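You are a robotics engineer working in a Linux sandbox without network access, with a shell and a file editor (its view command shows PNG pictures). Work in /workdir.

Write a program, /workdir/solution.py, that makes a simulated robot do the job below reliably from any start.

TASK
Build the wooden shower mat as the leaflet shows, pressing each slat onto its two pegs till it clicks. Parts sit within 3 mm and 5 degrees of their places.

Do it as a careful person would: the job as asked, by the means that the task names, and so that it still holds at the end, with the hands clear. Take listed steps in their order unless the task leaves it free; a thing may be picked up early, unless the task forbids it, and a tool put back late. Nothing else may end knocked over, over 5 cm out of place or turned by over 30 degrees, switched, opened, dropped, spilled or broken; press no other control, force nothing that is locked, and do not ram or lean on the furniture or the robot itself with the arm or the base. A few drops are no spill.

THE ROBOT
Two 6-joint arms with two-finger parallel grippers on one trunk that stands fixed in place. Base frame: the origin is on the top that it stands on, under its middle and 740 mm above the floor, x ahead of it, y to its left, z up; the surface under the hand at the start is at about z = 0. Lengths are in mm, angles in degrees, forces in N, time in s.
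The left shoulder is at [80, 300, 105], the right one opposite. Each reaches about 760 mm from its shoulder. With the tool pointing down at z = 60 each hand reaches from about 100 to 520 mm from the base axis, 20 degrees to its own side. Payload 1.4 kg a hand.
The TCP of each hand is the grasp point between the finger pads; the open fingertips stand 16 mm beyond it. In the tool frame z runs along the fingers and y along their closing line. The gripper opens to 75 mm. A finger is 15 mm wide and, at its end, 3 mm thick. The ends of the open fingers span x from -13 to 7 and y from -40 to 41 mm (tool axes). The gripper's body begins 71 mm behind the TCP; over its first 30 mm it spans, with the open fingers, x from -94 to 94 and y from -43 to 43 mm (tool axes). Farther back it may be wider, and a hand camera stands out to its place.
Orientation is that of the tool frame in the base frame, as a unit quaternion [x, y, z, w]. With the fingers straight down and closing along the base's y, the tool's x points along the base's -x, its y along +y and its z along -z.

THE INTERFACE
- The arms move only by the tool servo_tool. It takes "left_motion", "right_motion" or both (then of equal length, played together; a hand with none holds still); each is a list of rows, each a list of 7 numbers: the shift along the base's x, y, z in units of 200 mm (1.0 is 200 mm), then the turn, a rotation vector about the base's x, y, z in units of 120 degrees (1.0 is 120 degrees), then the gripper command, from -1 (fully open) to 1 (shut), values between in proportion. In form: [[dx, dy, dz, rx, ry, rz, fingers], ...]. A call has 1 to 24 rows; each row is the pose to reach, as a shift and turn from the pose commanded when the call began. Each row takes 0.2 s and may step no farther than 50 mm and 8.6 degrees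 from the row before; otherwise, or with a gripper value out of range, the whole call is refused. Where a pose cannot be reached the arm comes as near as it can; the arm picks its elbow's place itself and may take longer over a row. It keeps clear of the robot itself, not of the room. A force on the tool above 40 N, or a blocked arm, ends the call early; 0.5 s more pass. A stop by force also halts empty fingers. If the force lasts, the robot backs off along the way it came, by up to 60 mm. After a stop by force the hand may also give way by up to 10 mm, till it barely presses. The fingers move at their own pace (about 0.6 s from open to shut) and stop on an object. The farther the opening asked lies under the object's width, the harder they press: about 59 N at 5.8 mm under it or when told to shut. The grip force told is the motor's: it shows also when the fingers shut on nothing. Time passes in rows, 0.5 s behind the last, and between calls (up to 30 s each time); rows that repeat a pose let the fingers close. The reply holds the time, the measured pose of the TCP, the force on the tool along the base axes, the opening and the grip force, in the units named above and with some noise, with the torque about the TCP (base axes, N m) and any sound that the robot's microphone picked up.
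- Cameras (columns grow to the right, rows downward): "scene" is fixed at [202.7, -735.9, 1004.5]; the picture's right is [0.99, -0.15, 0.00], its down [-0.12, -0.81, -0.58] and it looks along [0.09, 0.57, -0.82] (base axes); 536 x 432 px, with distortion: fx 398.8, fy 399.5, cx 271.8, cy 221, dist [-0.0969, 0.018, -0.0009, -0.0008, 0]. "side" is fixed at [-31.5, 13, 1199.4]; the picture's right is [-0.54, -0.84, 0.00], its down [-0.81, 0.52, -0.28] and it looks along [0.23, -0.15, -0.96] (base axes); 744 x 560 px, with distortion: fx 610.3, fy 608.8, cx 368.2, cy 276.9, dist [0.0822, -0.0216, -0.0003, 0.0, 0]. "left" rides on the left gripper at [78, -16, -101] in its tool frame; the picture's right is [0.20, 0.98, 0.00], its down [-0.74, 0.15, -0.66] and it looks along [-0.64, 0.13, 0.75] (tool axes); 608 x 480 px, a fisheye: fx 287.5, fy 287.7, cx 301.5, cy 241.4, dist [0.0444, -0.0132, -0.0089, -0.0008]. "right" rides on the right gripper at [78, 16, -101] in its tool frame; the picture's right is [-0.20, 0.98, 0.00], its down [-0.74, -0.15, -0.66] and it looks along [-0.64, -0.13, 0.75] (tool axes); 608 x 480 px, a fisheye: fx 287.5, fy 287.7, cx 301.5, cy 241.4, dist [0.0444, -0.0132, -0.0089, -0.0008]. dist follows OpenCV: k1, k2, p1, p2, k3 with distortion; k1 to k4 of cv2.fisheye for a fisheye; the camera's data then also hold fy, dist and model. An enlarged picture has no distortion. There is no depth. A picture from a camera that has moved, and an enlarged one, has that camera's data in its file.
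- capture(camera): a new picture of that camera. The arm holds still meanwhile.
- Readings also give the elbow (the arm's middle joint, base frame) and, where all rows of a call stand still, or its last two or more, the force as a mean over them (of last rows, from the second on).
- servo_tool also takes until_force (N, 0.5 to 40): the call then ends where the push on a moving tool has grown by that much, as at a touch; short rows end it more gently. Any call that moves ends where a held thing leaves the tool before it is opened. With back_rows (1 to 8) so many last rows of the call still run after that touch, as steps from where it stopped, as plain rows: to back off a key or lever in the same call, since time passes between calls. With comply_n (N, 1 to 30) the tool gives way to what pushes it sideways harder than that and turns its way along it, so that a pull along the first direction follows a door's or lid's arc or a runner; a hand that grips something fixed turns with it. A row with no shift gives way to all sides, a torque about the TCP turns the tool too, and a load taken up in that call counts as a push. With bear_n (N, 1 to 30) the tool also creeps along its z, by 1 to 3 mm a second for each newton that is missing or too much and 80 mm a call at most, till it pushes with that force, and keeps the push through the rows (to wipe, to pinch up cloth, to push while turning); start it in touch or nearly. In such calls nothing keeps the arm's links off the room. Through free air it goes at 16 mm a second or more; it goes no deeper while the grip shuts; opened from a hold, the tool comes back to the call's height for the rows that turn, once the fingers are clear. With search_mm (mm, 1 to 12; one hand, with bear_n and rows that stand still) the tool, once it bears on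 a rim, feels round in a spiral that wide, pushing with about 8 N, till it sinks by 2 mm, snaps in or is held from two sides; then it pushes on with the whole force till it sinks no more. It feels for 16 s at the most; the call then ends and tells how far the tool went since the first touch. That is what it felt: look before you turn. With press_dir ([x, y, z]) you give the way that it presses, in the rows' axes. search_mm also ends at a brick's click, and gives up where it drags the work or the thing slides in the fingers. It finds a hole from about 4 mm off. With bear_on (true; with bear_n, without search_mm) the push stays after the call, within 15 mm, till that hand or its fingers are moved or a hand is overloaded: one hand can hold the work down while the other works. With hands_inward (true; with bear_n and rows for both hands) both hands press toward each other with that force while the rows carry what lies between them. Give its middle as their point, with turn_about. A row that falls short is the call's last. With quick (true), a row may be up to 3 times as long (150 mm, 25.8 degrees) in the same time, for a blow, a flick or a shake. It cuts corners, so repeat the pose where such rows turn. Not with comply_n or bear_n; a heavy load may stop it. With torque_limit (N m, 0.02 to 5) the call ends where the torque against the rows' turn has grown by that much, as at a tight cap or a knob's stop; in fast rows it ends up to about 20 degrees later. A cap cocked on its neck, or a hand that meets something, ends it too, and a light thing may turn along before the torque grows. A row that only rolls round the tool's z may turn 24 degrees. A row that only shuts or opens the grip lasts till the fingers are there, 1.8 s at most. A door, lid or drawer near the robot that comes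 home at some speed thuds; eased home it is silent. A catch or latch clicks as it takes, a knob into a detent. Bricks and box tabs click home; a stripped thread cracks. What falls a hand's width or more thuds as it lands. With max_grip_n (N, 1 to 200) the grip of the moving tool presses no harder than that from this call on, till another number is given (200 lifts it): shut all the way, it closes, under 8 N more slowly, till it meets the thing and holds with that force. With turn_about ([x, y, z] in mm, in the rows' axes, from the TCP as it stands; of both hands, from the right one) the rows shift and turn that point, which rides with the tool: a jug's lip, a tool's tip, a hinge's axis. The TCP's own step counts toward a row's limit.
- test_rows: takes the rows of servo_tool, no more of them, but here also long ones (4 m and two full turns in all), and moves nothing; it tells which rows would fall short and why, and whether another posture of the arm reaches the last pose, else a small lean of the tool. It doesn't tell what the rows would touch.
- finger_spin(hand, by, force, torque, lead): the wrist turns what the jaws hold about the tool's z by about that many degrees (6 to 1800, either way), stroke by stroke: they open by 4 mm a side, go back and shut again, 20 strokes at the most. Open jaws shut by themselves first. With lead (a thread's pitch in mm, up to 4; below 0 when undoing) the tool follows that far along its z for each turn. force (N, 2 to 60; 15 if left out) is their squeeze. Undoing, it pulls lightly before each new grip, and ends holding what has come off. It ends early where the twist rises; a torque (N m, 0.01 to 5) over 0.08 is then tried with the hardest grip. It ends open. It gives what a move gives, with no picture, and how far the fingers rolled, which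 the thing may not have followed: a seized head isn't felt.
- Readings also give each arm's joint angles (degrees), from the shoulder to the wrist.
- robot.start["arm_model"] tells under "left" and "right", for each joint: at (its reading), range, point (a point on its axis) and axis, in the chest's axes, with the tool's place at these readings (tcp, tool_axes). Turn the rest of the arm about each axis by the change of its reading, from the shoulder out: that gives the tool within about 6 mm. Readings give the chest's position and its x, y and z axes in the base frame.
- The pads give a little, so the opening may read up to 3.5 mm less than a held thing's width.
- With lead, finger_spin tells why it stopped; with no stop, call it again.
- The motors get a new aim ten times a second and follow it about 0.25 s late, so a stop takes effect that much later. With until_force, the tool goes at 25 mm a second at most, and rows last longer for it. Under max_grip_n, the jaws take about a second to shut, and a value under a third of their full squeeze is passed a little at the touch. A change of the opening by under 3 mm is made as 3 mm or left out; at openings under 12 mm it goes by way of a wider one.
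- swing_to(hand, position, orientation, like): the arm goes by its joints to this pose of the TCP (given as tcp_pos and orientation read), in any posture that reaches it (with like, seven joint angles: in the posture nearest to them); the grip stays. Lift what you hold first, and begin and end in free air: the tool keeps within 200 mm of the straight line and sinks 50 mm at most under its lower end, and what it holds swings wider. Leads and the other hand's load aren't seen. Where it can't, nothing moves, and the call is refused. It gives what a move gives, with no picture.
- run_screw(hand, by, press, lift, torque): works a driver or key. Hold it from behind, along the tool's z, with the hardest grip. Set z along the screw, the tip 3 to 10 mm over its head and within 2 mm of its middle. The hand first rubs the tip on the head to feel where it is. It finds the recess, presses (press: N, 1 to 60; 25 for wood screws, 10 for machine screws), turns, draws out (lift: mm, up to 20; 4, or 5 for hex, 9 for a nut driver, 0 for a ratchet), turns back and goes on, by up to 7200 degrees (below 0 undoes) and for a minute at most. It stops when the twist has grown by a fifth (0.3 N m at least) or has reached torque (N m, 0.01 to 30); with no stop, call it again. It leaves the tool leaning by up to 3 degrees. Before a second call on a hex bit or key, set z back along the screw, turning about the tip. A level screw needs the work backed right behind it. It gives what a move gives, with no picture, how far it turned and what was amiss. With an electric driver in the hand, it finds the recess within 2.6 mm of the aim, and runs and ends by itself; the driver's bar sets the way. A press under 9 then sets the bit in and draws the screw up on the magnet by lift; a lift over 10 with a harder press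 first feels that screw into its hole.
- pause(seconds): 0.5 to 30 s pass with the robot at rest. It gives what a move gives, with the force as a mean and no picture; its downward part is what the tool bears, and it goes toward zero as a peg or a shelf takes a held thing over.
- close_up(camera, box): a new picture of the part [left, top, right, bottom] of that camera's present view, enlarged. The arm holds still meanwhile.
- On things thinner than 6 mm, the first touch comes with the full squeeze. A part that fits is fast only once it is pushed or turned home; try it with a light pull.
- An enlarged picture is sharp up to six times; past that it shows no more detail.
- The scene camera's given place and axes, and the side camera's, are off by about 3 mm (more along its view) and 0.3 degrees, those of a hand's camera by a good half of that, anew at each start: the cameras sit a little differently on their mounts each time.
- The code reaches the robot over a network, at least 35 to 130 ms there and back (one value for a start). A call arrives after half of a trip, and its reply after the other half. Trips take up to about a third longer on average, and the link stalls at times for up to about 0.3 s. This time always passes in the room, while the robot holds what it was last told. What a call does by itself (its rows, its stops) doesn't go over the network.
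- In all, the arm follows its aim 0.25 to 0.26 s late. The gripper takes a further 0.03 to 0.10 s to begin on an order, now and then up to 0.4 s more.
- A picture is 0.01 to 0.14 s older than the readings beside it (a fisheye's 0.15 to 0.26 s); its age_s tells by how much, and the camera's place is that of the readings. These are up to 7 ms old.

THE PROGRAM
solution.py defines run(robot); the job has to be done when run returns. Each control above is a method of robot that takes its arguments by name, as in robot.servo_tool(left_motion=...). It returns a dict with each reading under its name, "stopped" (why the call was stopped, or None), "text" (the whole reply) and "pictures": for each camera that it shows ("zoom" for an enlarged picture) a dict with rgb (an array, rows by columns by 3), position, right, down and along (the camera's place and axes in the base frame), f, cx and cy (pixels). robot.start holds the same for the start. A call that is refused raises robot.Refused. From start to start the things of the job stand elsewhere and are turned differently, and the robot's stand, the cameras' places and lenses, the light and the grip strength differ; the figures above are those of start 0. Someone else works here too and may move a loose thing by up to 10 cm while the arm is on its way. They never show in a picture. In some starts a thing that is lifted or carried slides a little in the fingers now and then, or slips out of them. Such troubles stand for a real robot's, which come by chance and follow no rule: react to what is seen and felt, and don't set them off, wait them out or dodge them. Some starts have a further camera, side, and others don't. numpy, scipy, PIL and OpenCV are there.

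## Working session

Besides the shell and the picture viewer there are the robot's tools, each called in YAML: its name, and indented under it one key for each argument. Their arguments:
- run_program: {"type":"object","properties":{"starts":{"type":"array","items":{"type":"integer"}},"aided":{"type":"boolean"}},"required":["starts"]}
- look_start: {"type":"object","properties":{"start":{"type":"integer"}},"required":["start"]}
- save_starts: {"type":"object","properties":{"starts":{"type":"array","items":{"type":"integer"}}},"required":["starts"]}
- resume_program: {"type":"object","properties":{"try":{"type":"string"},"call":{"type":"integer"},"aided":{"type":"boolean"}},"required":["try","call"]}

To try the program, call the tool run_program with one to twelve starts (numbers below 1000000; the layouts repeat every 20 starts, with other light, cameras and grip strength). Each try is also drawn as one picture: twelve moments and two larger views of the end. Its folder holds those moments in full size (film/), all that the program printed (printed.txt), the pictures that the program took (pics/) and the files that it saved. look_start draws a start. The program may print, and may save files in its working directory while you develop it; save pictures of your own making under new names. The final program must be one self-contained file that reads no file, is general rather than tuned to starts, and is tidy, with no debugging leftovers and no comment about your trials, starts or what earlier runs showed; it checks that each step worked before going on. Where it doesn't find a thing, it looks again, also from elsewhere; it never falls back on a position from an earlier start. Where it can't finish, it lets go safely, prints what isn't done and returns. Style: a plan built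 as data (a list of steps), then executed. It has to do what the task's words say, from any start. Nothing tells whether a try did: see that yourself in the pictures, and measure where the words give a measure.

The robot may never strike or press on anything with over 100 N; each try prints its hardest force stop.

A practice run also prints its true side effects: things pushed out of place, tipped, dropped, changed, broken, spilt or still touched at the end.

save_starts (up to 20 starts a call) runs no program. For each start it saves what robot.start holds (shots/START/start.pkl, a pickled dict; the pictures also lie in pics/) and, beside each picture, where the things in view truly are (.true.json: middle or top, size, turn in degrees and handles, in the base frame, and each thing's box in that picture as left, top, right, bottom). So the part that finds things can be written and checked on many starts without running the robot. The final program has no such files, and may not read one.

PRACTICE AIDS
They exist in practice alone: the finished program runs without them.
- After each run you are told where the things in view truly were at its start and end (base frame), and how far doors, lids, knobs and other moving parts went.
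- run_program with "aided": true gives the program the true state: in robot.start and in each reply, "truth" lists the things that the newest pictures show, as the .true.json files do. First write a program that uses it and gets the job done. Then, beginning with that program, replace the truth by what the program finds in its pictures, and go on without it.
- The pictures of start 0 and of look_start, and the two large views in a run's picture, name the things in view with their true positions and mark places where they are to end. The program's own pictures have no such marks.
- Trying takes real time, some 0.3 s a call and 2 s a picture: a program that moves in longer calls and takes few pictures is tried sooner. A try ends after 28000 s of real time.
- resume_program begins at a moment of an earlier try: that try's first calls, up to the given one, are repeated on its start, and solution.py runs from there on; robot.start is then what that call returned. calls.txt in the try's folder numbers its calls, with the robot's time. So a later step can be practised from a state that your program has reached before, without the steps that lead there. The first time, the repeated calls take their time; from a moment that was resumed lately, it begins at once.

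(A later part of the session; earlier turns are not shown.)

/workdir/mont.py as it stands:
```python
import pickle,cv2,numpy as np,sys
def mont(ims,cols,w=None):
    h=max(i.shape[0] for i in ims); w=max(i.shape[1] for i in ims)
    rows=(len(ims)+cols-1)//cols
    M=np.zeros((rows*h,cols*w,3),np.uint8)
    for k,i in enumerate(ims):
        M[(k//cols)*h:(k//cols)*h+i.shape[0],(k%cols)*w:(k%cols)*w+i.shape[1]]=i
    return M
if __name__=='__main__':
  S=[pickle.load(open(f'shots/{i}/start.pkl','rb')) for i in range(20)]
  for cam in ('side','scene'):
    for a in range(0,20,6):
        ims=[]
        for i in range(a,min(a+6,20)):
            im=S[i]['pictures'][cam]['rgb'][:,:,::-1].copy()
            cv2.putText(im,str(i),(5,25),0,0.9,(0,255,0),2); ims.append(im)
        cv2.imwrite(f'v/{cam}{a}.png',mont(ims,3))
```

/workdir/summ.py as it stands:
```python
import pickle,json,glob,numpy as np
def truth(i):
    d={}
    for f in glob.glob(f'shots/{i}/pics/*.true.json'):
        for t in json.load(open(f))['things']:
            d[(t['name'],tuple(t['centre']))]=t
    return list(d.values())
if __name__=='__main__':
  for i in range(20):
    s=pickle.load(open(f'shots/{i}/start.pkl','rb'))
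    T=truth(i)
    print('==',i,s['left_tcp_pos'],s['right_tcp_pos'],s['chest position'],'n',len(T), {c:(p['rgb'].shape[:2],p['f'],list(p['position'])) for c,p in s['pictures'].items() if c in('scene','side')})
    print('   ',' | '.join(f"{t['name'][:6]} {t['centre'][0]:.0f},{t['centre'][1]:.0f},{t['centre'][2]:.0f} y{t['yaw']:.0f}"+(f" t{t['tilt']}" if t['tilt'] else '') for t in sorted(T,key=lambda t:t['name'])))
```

run_program:
  starts: [0]
  aided: true

```text
start 0: the program ran to its end; ended at 1 s after 9 calls; force stops 0; side effects: none; picture: runs/002_start0/film.png
truly, at the start (base frame, mm): cream slat middle [252.0, 167.0, 20.0], turned -14.0 degrees; cream slat middle [290.0, -336.0, 20.0], turned 0.0 degrees; cream slat middle [460.0, 378.0, 20.0], turned 31.0 degrees; cream slat middle [453.0, -260.0, 20.0], turned 0.0 degrees; orange slat middle [248.0, 352.0, 20.0], turned -131.0 degrees; orange slat middle [220.0, -240.0, 20.0], turned 171.0 degrees; orange slat middle [498.0, 277.0, 20.0], turned -178.0 degrees; orange slat middle [519.0, -506.0, 14.0], turned 30.0 degrees; brown slat middle [290.0, 246.0, 20.0], turned 0.0 degrees; brown slat middle [213.0, -481.0, 18.0], turned 173.0 degrees; brown slat middle [453.0, 170.0, 20.0], turned 0.0 degrees; brown slat middle [429.0, -370.0, 20.0], turned -105.0 degrees; drainage grid middle [370.0, -45.0, 20.0], turned -90.0 degrees; shower mat kit board middle [370.0, -45.0, 10.0], turned -90.0 degrees; leaflet middle [642.0, -65.0, 133.0], turned -90.0 degrees
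truly, at the end (base frame, mm): cream slat middle [252.0, 167.0, 20.0], turned -14.0 degrees; cream slat middle [290.0, -336.0, 20.0], turned 0.0 degrees; cream slat middle [460.0, 378.0, 20.0], turned 31.0 degrees; cream slat middle [453.0, -260.0, 20.0], turned 0.0 degrees; orange slat middle [248.0, 352.0, 20.0], turned -131.0 degrees; orange slat middle [220.0, -240.0, 20.0], turned 171.0 degrees; orange slat middle [498.0, 277.0, 20.0], turned -178.0 degrees; orange slat middle [519.0, -506.0, 14.0], turned 30.0 degrees; brown slat middle [290.0, 246.0, 20.0], turned 0.0 degrees; brown slat middle [213.0, -481.0, 18.0], turned 173.0 degrees; brown slat middle [453.0, 170.0, 20.0], turned 0.0 degrees; brown slat middle [429.0, -370.0, 20.0], turned -105.0 degrees; drainage grid middle [370.0, -45.0, 20.0], turned -90.0 degrees; shower mat kit board middle [370.0, -45.0, 10.0], turned -90.0 degrees; leaflet middle [642.0, -65.0, 133.0], turned -90.0 degrees
6, -0.9613]), 'f': 2881.0, 'cx': 1181.0, 'cy': -155.1, 'age_s': 0.052, 'rgb': (564, 744, 3)}
0.99 times; it has an f, cx and cy of its own
{'position': array([ 323.2, -277.6,  225.4]), 'right': array([0.2107, 0.9774, 0.0194]), 'down': array([ 0.7388, -0.1722,  0.6515]), 'along': array([ 0.6402, -0.1229, -0.7584]), 'f': 284.2, 'cx': -1.6, 'cy': 609.2, 'age_s': 0.253, 'rgb': (608, 608, 3)}
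[{'name': 'cream slat', 'centre': [252.0, 167.0, 20.0], 'size': [140.0, 40.0, 16.0], 'yaw': -14.0, 'tilt': 0, 'foot_top_z': [12.0, 28.0]}, {'name': 'cream slat', 'centre': [290.0, -336.0, 20.0], 'size': [140.0, 40.0, 16.0], 'yaw': 0.0, 'tilt': 0, 'foot_top_z': [12.0, 28.0]}, {'name': 'cream slat', 'centre': [460.0, 378.0, 20.0], 'size': [140.0, 40.0, 16.0], 'yaw': 31.0, 'tilt': 0, 'foot_top_z': [12.0, 28.0]}, {'name': 'cream slat', 'centre': [453.0, -260.0, 20.0], 'size': [140.0, 40.0, 16.0], 'yaw': 0.0, 'tilt': 0, 'foot_top_z': [12.0, 28.0]}, {'name': 'orange slat', 'centre': [248.0, 352.0, 20.0], 'size': [140.0, 40.0, 16.0], 'yaw': -131.0, 'tilt': 0, 'foot_top_z': [12.0, 28.0]}, {'name': 'orange slat', 'centre': [220.0, -240.0, 20.0], 'size': [140.0, 40.0, 16.0], 'yaw': 171.0, 'tilt': 0, 'foot_top_z': [12.0, 28.0]}, {'name': 'orange slat', 'centre': [498.0, 277.0, 20.0], 'size': [140.0, 40.0, 16.0], 'yaw': -178.0, 'tilt': 0, 'foot_top_z': [12.0, 28.0]}, {'name': 'orange slat', 'centre': [519.0, -506.0, 14.0], 'size': [140.0, 40.0, 16.0], 'yaw': 30.0, 'tilt': 19, 'foot_top_z': [0.0, 28.0]}, {'name': 'brown slat', 'centre': [290.0, 246.0, 20.0], 'size': [140.0, 40.0, 16.0], 'yaw': 0.0, 'tilt': 0, 'foot_top_z': [12.0, 28.0]}, {'name': 'brown slat', 'centre': [213.0, -481.0, 18.0], 'size': [140.0, 40.0, 16.0], 'yaw': 173.0, 'tilt': 36, 'foot_top_z': [0.0, 36.0]}, {'name': 'brown slat', 'centre': [453.0, 170.0, 20.0], 'size': [140.0, 40.0, 16.0], 'yaw': 0.0, 'tilt': 0, 'foot_top_z': [12.0, 28.0]}, {'name': 'brown slat', 'centre': [429.0, -370.0, 20.0], 'size': [140.0, 40.0, 16.0], 'yaw': -105.0, 'tilt': 0, 'foot_top_z': [12.0, 28.0]}, {'name': 'drainage grid', 'centre': [370.0, -45.0, 20.0], 'size': [304.0, 304.0, 16.0], 'yaw': -90.0, 'tilt': 0, 'foot_top_z': [12.0, 28.0]},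 {'name': 'shower mat kit board', 'centre': [370.0, -45.0, 10.0], 'size': [860.0, 330.0, 20.0], 'yaw': -90.0, 'tilt': 0, 'foot_top_z': [0.0, 20.0]}, {'name': 'leaflet', 'centre': [642.0, -65.0, 133.0], 'size': [420.0, 193.0, 265.0], 'yaw': -90.0, 'tilt': 0, 'foot_top_z': [0.0, 265.0]}]
['Refused', 'start']
```

```bash
cd /workdir; ls -R runs/002_start0 | head -50; cat runs/002_start0/calls.txt; head -c 1500 runs/002_start0/printed.txt; python3 -c "
import pickle,cv2
from mont import mont
o=pickle.load(open('runs/002_start0/zooms.pkl','rb'))
ims=[r['pictures']['zoom']['rgb'][:,:,::-1] for r in o]
print([i.shape for i in ims])
cv2.imwrite('v/a.png',mont(ims[:6],3)); cv2.imwrite('v/b.png',mont(ims[6:],3))
"
```

```text
runs/002_start0:
calls.txt
film
film.png
pics
printed.txt
solution.py
zooms.pkl

runs/002_start0/film:
00_0s.png
01_0s.png
02_0s.png
03_0s.png
04_0s.png
05_0s.png
06_1s.png
07_1s.png
08_1s.png
09_1s.png
10_1s.png
11_1s.png

runs/002_start0/pics:
000_left.json
000_left.png
000_right.json
000_right.png
000_scene.json
000_scene.png
000_side.json
000_side.png
001_zoom.json
001_zoom.png
002_zoom.json
002_zoom.png
003_zoom.json
003_zoom.png
004_zoom.json
004_zoom.png
005_zoom.json
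005_zoom.png
006_zoom.json
006_zoom.png
007_zoom.json
007_zoom.png
008_zoom.json
008_zoom.png
009_zoom.json
009_zoom.png
1 0.1 s close_up
2 0.1 s close_up
3 0.2 s close_up
4 0.3 s close_up
5 0.3 s close_up
6 0.4 s close_up
7 0.5 s close_up
8 0.5 s close_up
9 0.6 s close_up
2.29 times; it has an f, cx and cy of its own
{'position': array([ -31.5,   13. , 1199.4]), 'right': array([-0.5429, -0.8398,  0.    ]), 'down': array([-0.8073,  0.5219, -0.2755]), 'along': array([ 0.2314, -0.1496, -0.9613]), 'f': 1396.0, 'cx': 749.5, 'cy': 624.7, 'age_s': 0.037, 'rgb': (564, 744, 3)}
2.57 times; it has an f, cx and cy of its own
{'position': array([ -31.5,   13. , 1199.4]), 'right': array([-0.5429, -0.8398,  0.    ]), 'down': array([-0.8073,  0.5219, -0.2755]), 'along': array([ 0.2314, -0.1496, -0.9613]), 'f': 1566.6, 'cx': 583.4, 'cy': 299.7, 'age_s': 0.04, 'rgb': (564, 744, 3)}
6.31 times; it has an f, cx and cy of its own
{'position': array([ -31.5,   13. , 1199.4]), 'right': array([-0.5429, -0.8398,  0.    ]), 'down': array([-0.8073,  0.5219, -0.2755]), 'along': array([ 0.2314, -0.1496, -0.9613]), 'f': 3851.6, 'cx': 862.6, 'cy': 1142.3, 'age_s': 0.033, 'rgb': (564, 744, 3)}
6.35 times; it has an f, cx and cy of its own
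{'position': array([ -31.5,   13. , 1199.4]), 'right': array([-0.5429, -0.8398,  0.    ]), 'down': array([-0.8073,  0.5219, -0.2755]), 'along': array([ 0.2314, -0.1496, -0.9613]), 'f': 3875.7, 'cx': 1364.2, 'cy': 1393.8, 'age_s': 0.027, 'rgb': (564, 744, 3)}
6.38 times; it has an f, cx and cy of its own
{'position': array([ -31.5,   13. , 1199.4]), 'right': array([-0.5429, -0.8398,  0.    ]), 'down': array([-0.8073,  0.5219, -0.2755]), 'along': array([ 0.2314, -0.1496, -0.9613]), 'f': 3896.6, 'cx': 960.7, 'cy': 1559.2, 'age_s': 0.03, 'rgb'[(564, 744, 3), (564, 744, 3), (564, 744, 3), (564, 744, 3), (564, 744, 3), (564, 744, 3), (564, 744, 3), (564, 744, 3), (608, 608, 3)]
```

View /workdir/v/a.png

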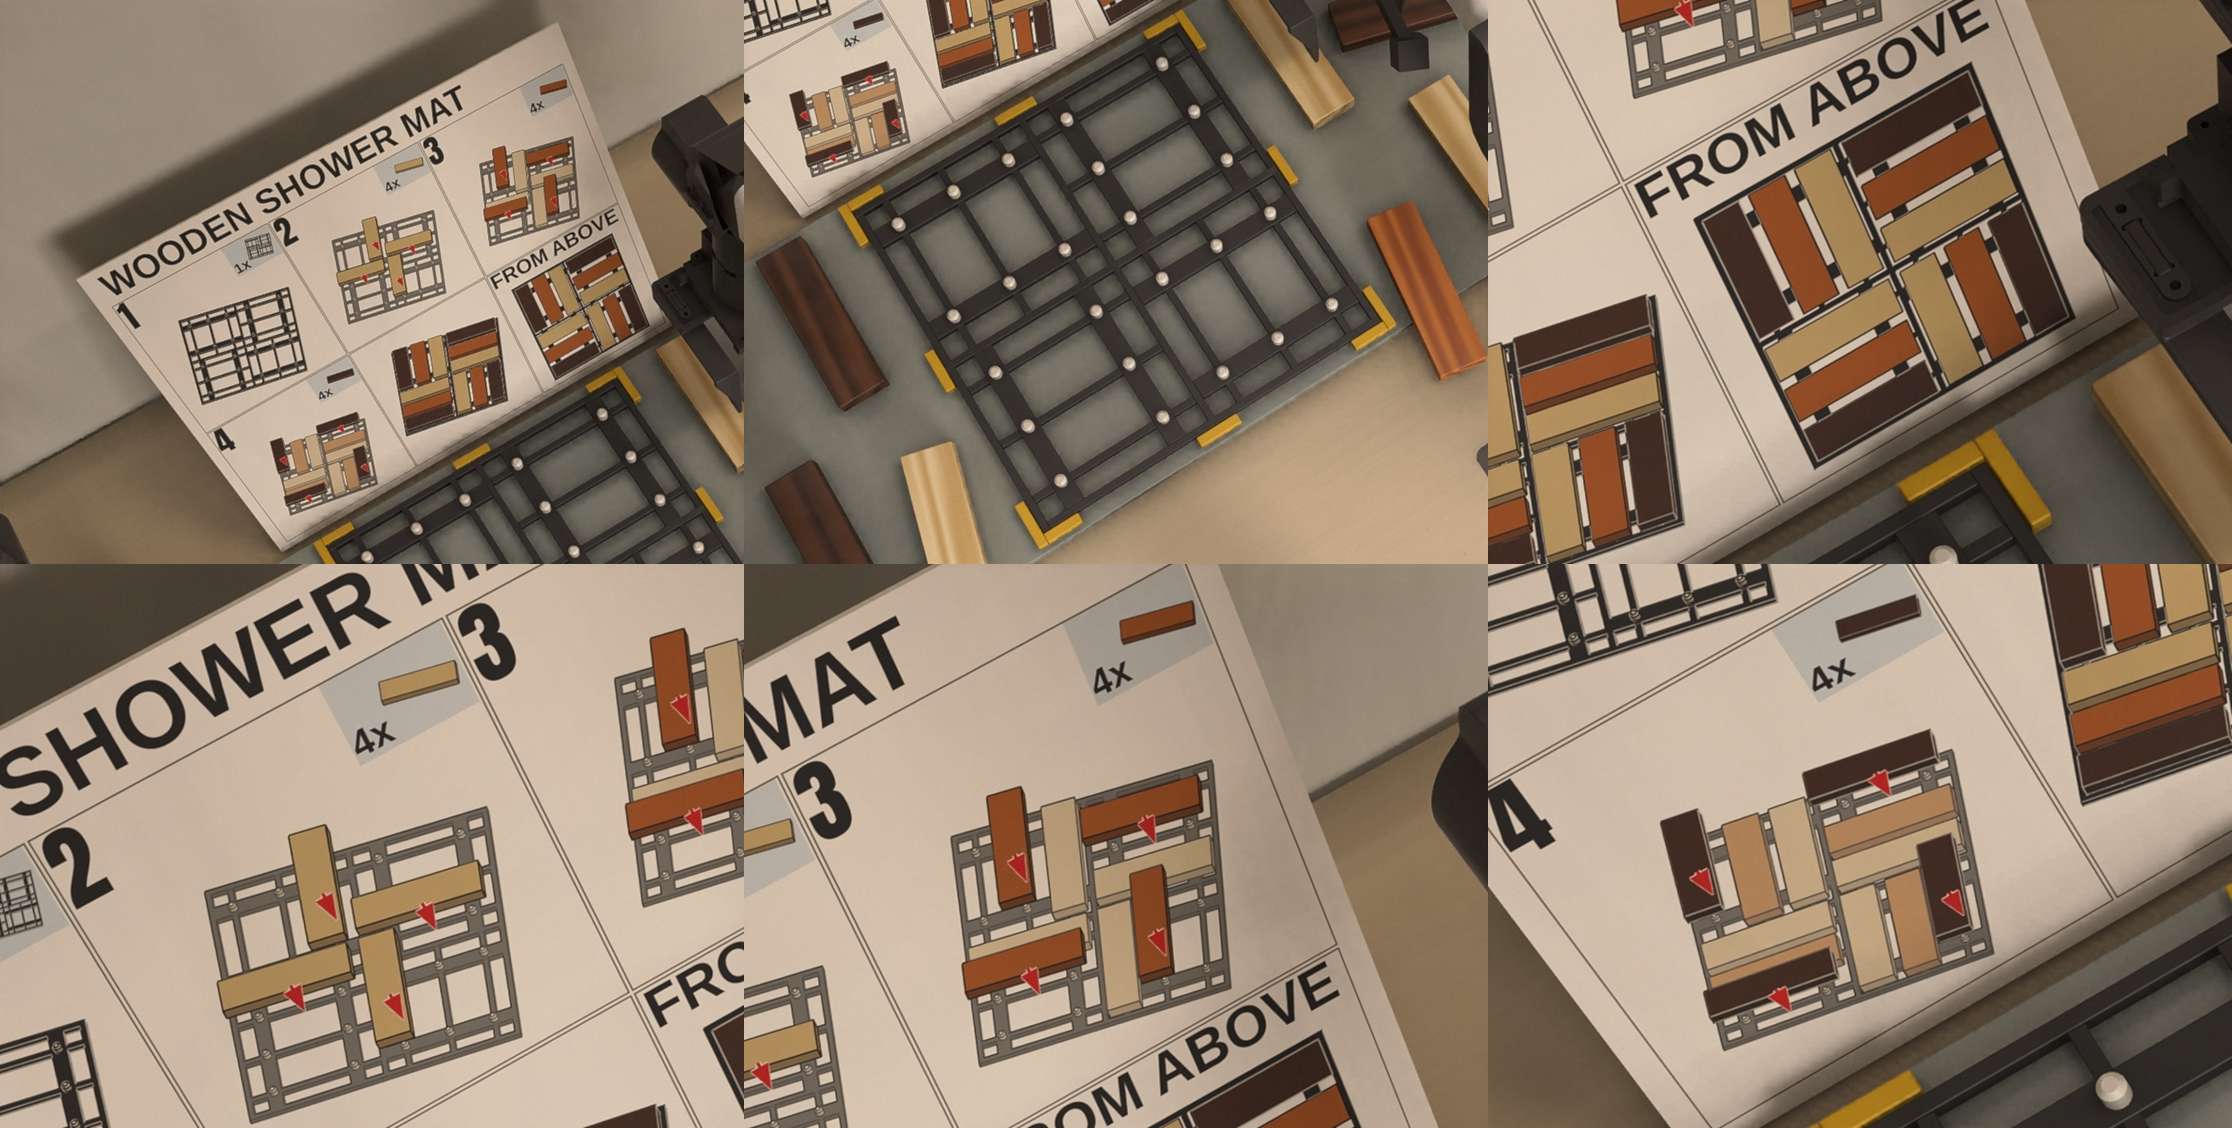

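View /workdir/v/b.png

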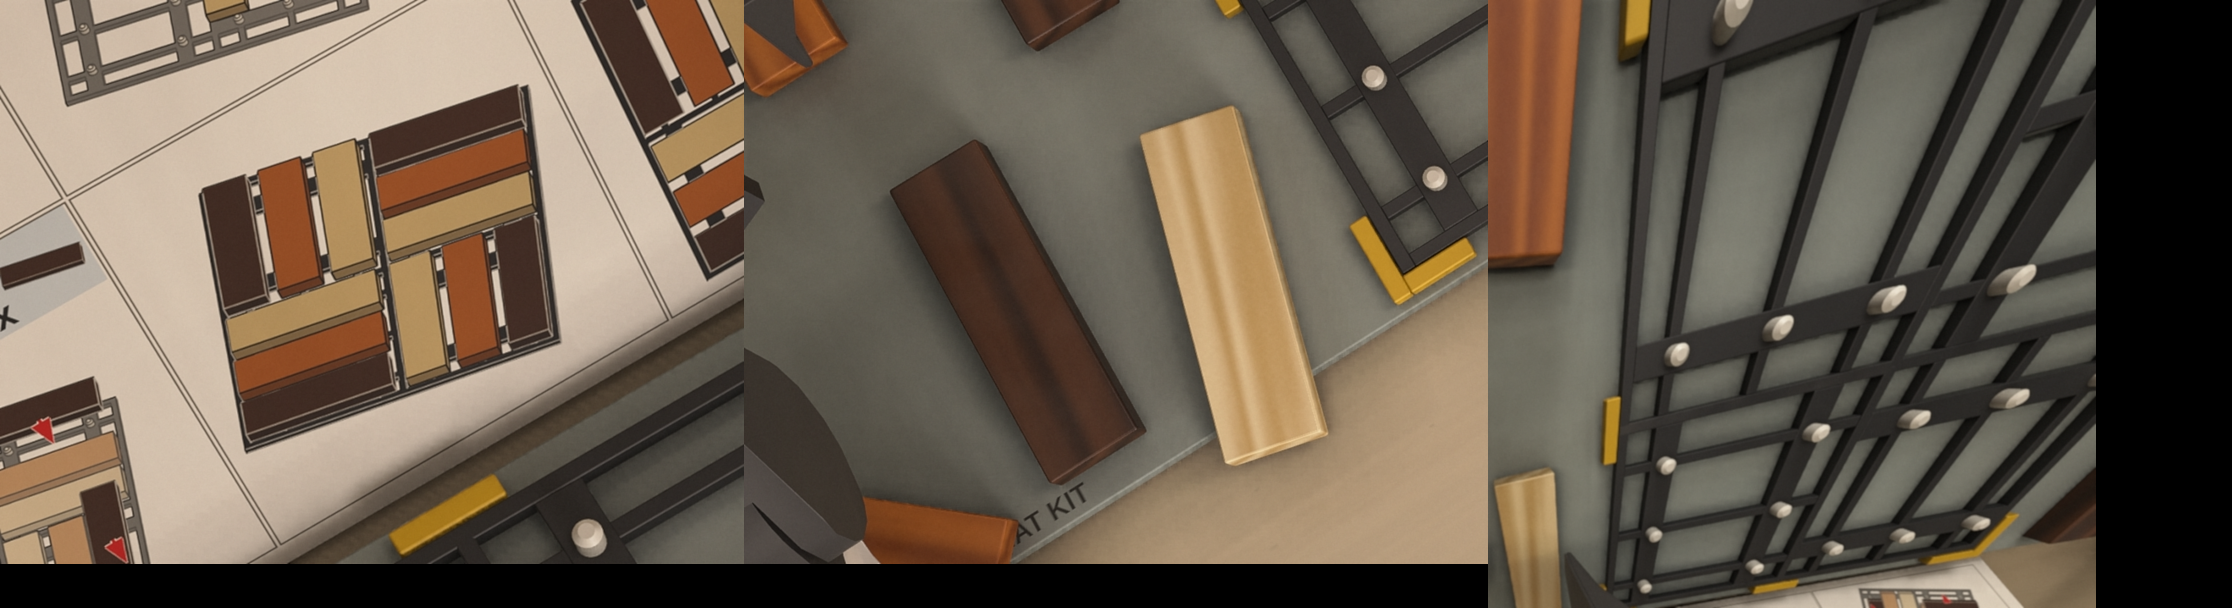

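```bash
cd /workdir; cat > geo.py <<'E'
import numpy as np, cv2
def project(p,P):
    P=np.asarray(P,float)
    R=np.array([p['right'],p['down'],p['along']])
    c=(P-p['position'])@R.T
    x=c[...,0]/c[...,2]; y=c[...,1]/c[...,2]
    m=p.get('model'); d=p.get('dist')
    if m=='fisheye':
        r=np.hypot(c[...,0],c[...,1]); t=np.arctan2(r,c[...,2]); t2=t*t
        td=t*(1+t2*(d[0]+t2*(d[1]+t2*(d[2]+t2*d[3]))))
        x=c[...,0]*td/np.maximum(r,1e-9); y=c[...,1]*td/np.maximum(r,1e-9)
    elif m=='radial':
        r2=x*x+y*y; k=1+r2*(d[0]+r2*(d[1]+r2*d[4]))
        x,y=x*k+2*d[2]*x*y+d[3]*(r2+2*x*x), y*k+d[2]*(r2+2*y*y)+2*d[3]*x*y
    return np.stack([p['f']*x+p['cx'],p.get('fy',p['f'])*y+p['cy']],-1)
def ortho(p,x0,x1,y0,y1,z,res=1.0):
    # rows: x from x1 down to x0; cols: y from y1 down to y0
    xs=np.arange(x1,x0,-res); ys=np.arange(y1,y0,-res)
    X,Y=np.meshgrid(xs,ys,indexing='ij')
    uv=project(p,np.stack([X,Y,np.full_like(X,z)],-1)).astype(np.float32)
    return cv2.remap(p['rgb'],uv[...,0],uv[...,1],cv2.INTER_CUBIC)
E
python3 -c "
import pickle,cv2,numpy as np
from mont import mont
from geo import *
from summ import truth
ims=[]
for i in range(20):
    s=pickle.load(open(f'shots/{i}/start.pkl','rb'))
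    L=[t for t in truth(i) if t['name']=='leaflet']
    c=np.array(L[0]['centre']) if L else np.array([640,105,133.])
    u,v=np.meshgrid(np.arange(-220,220,1.),np.arange(-170,170,1.))
    P=c+u[...,None]*np.array([0,-1,0])-v[...,None]*np.array([0.57,0,0.82])+[-5,0,0]
    best=None
    p=s['pictures']['side']
    if i in(1,3,9,13): p=s['pictures']['scene']
    uv=project(p,P).astype(np.float32)
    im=cv2.remap(p['rgb'],uv[...,0],uv[...,1],cv2.INTER_CUBIC)[:,:,::-1].copy()
    cv2.putText(im,str(i),(5,25),0,0.9,(0,255,0),2); ims.append(im)
cv2.imwrite('v/a.png',mont(ims,5))
"
```

```text
(no output)
```

View /workdir/v/a.png

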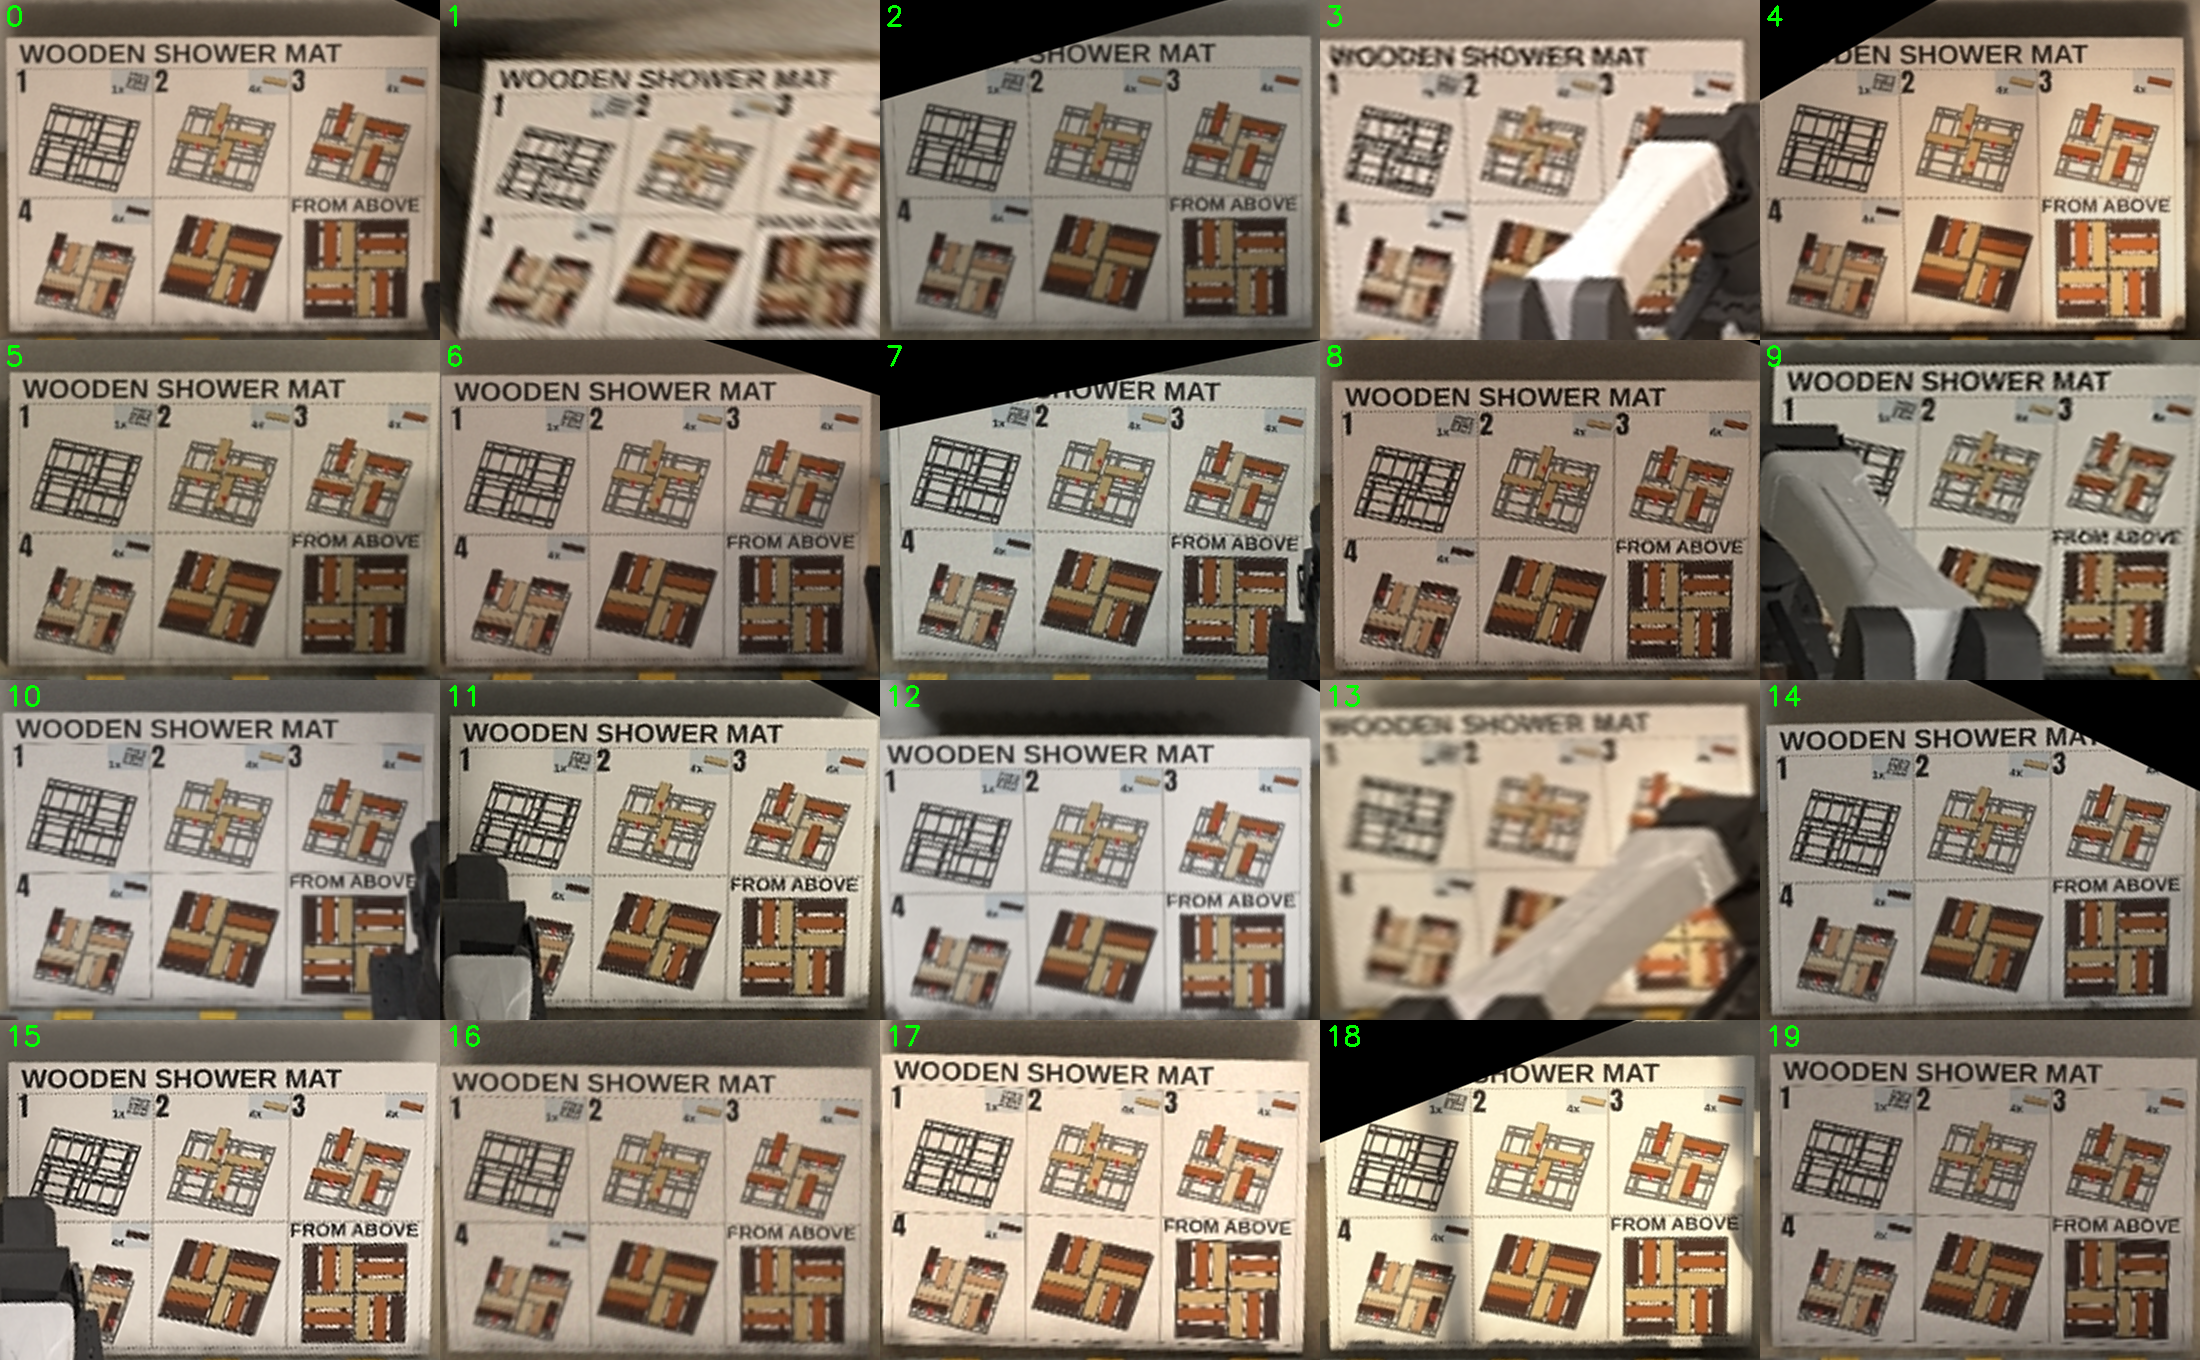

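```bash
cd /workdir; python3 -c "
import pickle,cv2,numpy as np
from geo import *
o=pickle.load(open('runs/002_start0/zooms.pkl','rb'))
p=o[1]['pictures']['zoom']
im=ortho(p,370-180,370+180,-45-180,-45+180,18,1/3)
im=(255*(im/255.)**0.6).astype(np.uint8)[:,:,::-1].copy()
for k in range(-150,151,50):
    c=int((180-k)*3)
    cv2.line(im,(c,0),(c,15),(0,0,255)); cv2.putText(im,str(k),(c-10,30),0,0.5,(0,0,255))
    cv2.line(im,(0,c),(15,c),(0,0,255)); cv2.putText(im,str(k),(18,c+4),0,0.5,(0,0,255))
cv2.imwrite('v/a.png',im)
im=ortho(p,370-180,370+180,-45-180,-45+180,27,1/3)
g=im.min(2)
n,l,st,ce=cv2.connectedComponentsWithStats((g>130).astype(np.uint8))
P=[]
for i in range(1,n):
    if 200<st[i,4]<1500: P.append((180-ce[i,1]/3,180-ce[i,0]/3,st[i,2]/3,st[i,3]/3))
P=np.array(P);P=P[(abs(P[:,:2])<150).all(1)]
print(P[:,:2].mean(0)); P[:,:2]-=P[:,:2].mean(0); print(np.round(P,1))
"
```

```text
[-3.70087523  0.32772984]
[[ 125.6  -30.9    8.3   11. ]
 [ 125.5 -120.9    8.3   10.7]
 [ 120.8   75.6    8.3   11.3]
 [ 121.2  126.     8.7    9. ]
 [ 120.8   25.8    8.3   10.7]
 [  75.6  -31.     8.7   10.7]
 [  75.5 -120.8    8.3   10. ]
 [  31.2  125.7    8.3   10.3]
 [  31.2   76.     8.3    8.3]
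 [  31.3   26.     8.7    8.7]
 [  25.7  -30.9    8.7   10.3]
 [  25.8 -120.8    8.3   10. ]
 [ -25.6  121.     8.7    8.7]
 [ -25.8   30.8    8.7    9.7]
 [ -31.2  -25.8    8.7   10. ]
 [ -31.1  -76.     8.7   10.3]
 [ -31.2 -125.7    8.7   10. ]
 [ -75.7  120.8    8.7   10. ]
 [ -75.7   30.9    8.7    9.3]
 [-121.   -25.9    8.7    9. ]
 [-121.   -75.8    8.7    9.3]
 [-120.8 -126.     8.7    9.3]
 [-125.5  121.     8.7    9. ]
 [-125.8   31.     8.7    9. ]]
```

View /workdir/v/a.png

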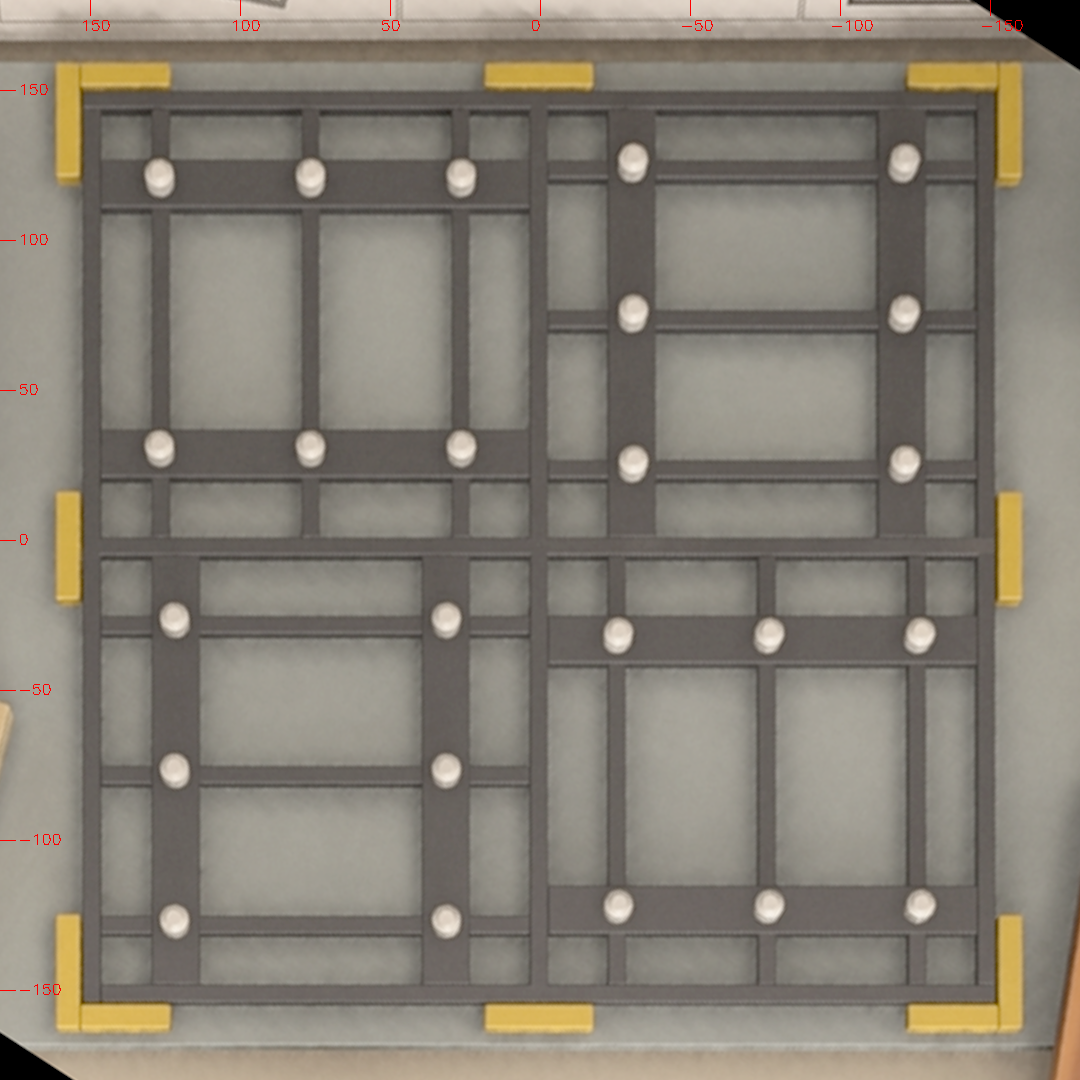

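```bash
cd /workdir
cat > kin.py <<'E'
import pickle,numpy as np
from scipy.spatial.transform import Rotation as Rot
from scipy.optimize import least_squares
s=pickle.load(open('shots/0/start.pkl','rb'))
def fk(side,q,s=s):
    m=s['arm_model'][side]
    p=np.array(m['tcp']);R=np.array(m['tool_axes']).T
    for j in range(6,-1,-1):
        if j==2: continue
        r=Rot.from_rotvec(np.array(m['axis'][j])*np.radians(q[j]-m['at'][j])).as_matrix()
        c=np.array(m['point'][j]); p=c+r@(p-c); R=r@R
    return p+s['chest position'],R
def down(yaw): return Rot.from_euler('z',yaw,degrees=True).as_matrix()@np.diag([-1,1,-1.])
def ik(side,p,R):
    m=s['arm_model'][side]; rg=np.array(m['range']);rg[2]=[-1e-3,1e-3]
    def f(q):
        a,b=fk(side,q); return np.r_[a-p,200*Rot.from_matrix(b@R.T).as_rotvec()]
    r=least_squares(f,np.array(m['at']),bounds=(rg[:,0],rg[:,1]))
    return r.x,np.linalg.norm(r.fun)
if __name__=='__main__':
  for z in (25,60,120,180,240):
    for r in (80,100,130,160,200,300,400,500,540,560,580,600):
        q,e=ik('left',np.array([60+r,300,z]),down(0))
        print(z,r,np.round(q).astype(int),round(e,1))
  q,e=ik('left',np.array([400,0,30]),down(0));print(q)
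  q,e=ik('left',np.array([400,0,30]),down(-90));print(q)
  q,e=ik('right',np.array([400,0,30]),down(90));print(q)
E
python3 kin.py
```

```text
25 80 [  0 -32   0 150  62  90   0] 0.0
25 100 [  0 -26   0 148  59  90   0] 0.0
25 130 [  0 -18   0 143  55  90   0] 0.0
25 160 [  0 -10   0 137  53  90   0] 0.0
25 200 [  0  -1   0 129  52  90   0] 0.0
25 300 [  0  19   0 105  56  90   0] 0.0
25 400 [ 0 41  0 71 68 90  0] 0.0
25 500 [ 0 68  0 23 85 90  0] 22.4
25 540 [ 0 70  0 19 81 90  0] 46.8
25 560 [ 0 71  0 18 78 90  0] 59.0
25 580 [ 0 72  0 17 76 90  0] 71.2
25 600 [ 0 72  0 16 73 90  0] 83.5
60 80 [  0 -34   0 143  71  90   0] 0.0
60 100 [  0 -28   0 141  68  90   0] 0.0
60 130 [  0 -21   0 136  64  90   0] 0.0
60 160 [  0 -13   0 131  62  90   0] 0.0
60 200 [  0  -4   0 123  61  90   0] 0.0
60 300 [  0  17   0 100  63  90   0] 0.0
60 400 [ 0 41  0 64 75 90  0] 0.0
60 500 [ 0 64  0 23 86 90  0] 30.5
60 540 [ 0 67  0 19 83 90  0] 54.3
60 560 [ 0 67  0 17 81 90  0] 66.4
60 580 [ 0 68  0 17 78 90  0] 78.4
60 600 [ 0 69  0 16 75 90  0] 90.4
120 80 [  0 -34   0 129  84  90   0] 0.0
120 100 [  0 -29   0 127  82  90   0] 0.0
120 130 [  0 -22   0 123  79  90   0] 0.0
120 160 [  0 -15   0 119  76  90   0] 0.0
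120 200 [  0  -6   0 111  75  90   0] 0.0
120 300 [ 0 16  0 88 77 90  0] 0.0
120 400 [ 0 41  0 51 88 90  0] 4.3
120 500 [ 0 56  0 25 88 90  0] 48.5
120 540 [ 0 60  0 19 86 90  0] 70.6
120 560 [ 0 62  0 17 83 90  0] 82.2
120 580 [ 0 63  0 16 81 90  0] 93.8
120 600 [ 0 63  0 16 78 90  0] 105.4
180 80 [  0 -32   0 120  88  90   0] 33.0
180 100 [  0 -28   0 117  88  90   0] 24.1
180 130 [  0 -21   0 111  88  90   0] 13.3
180 160 [  0 -14   0 105  88  90   0] 5.8
180 200 [ 0 -5  0 97 88 90  0] 0.8
180 300 [ 0 16  0 75 88 90  0] 6.9
180 400 [ 0 33  0 51 88 90  0] 31.6
180 500 [ 0 49  0 27 88 90  0] 70.8
180 540 [ 0 54  0 19 87 90  0] 90.9
180 560 [ 0 56  0 17 85 90  0] 101.8
180 580 [ 0 57  0 16 82 90  0] 112.8
180 600 [ 0 58  0 15 80 90  0] 123.8
240 80 [  0 -32   0 113  88  90   0] 77.9
240 100 [  0 -29   0 110  88  90   0] 69.3
240 130 [  0 -23   0 105  88  90   0] 58.6
240 160 [  0 -18   0 100  88  90   0] 50.4
240 200 [  0 -10   0  93  88  90   0] 43.5
240 300 [ 0 10  0 73 88 90  0] 43.3
240 400 [ 0 27  0 51 88 90  0] 62.0
240 500 [ 0 43  0 27 88 90  0] 96.3
240 540 [ 0 49  0 19 87 90  0] 114.6
240 560 [ 0 51  0 16 86 90  0] 124.7
240 580 [ 0 52  0 15 83 90  0] 135.0
240 600 [ 0 53  0 15 80 90  0] 145.4
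[38.01542495 54.3539324   0.         46.80593917 78.69463894 89.99285592
 38.02249724]
[ 45.34563344  53.09497115   0.          49.11519538  77.71198735
  90.00334883 -44.6618953 ]
[ 45.3348657   53.06390805   0.          49.18303611  77.70102726
  90.00171082 -44.67307383]
```

```bash
cd /workdir
cat > solution.py <<'E'
import numpy as np, pickle, time
from scipy.spatial.transform import Rotation as Rot
def down(yaw,pitch=0): return Rot.from_euler('z',yaw,degrees=True).as_matrix()@Rot.from_euler('y',-pitch,degrees=True).as_matrix()@np.diag([-1,1,-1.])
def run(robot):
    log=[]; st={'r':robot.start}
    def call(n,**k):
        r=getattr(robot,n)(**k); log.append((n,k,r)); 
        if 'left_tcp_pos' in r: st['r']=r
        return r
    def pose():
        r=st['r']; return np.array(r['left_tcp_pos']),Rot.from_quat(r['left_orientation']).as_matrix()
    def rel(d,w=(0,0,0),g=-1,hold=0,**k):
        d=np.array(d,float);w=np.array(w,float)
        n=int(max(1,np.ceil(np.linalg.norm(d)/30),np.ceil(np.linalg.norm(w)/7)))
        rows=[list(d*(i+1)/n/200)+list(w*(i+1)/n/120)+[g] for i in range(n)]
        rows+=[rows[-1]]*hold
        r=call('servo_tool',left_motion=[[float(a) for a in x] for x in rows],**k)
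        return r
    def goto(p,R,g=-1):
        a,b=pose()
        r=rel(np.array(p)-a,np.degrees(Rot.from_matrix(R@b.T).as_rotvec()),g)
        a,b=pose(); print('goto',p,'err',np.round(a-p,1),np.round(np.degrees(Rot.from_matrix(b@R.T).as_rotvec()),1),r['left_ft_force'],r['stopped'],r['clock'])
        return r
    r=goto([400,100,100],down(0))
    print(r['text']); print(r.keys(), r.get('pictures',{}).keys())
    r=call('capture',camera='left'); print(r['text']); print(r.keys())
    for p,R in [([446,-19,70],down(0)),([446,-19,70],down(0,20)),([344,31,70],down(-90)),([244,31,70],down(-90)),([244,31,70],down(-90,20)),([400,60,70],down(0))]:
        goto(p,R); goto(p,R); call('capture',camera='left')
    for ax in range(3):
        for sg in (1,-1):
            out=[]
            for i in range(8):
                a,_=pose(); d=np.zeros(3); d[ax]=sg*1.0; r=rel(d); out.append(np.round(pose()[0]-a,1).tolist())
            print(ax,sg,out,r['left_ft_force'])
            call('capture',camera='left')
    r=call('test_rows',left_motion=[[0.5,0,0,0,0,0,-1],[1,0,0,0,0,0,-1]]); print(r)
    a,_=pose()
    r=rel([200,0,60]); print(r['text']); r=rel([-200,0,-40]); print(r['text'],a)
    r=rel([0,0,0],g=-0.07,hold=3); print(r['text']); call('capture',camera='left')
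    r=call('close_up',camera='left',box=[150,90,450,390]);print(r['text'])
    r=call('close_up',camera='side',box=[150,90,450,390])
    r=call('close_up',camera='scene',box=[220,100,360,240])
    pickle.dump(log,open('log.pkl','wb'))
E
```

```text
(no output)
```

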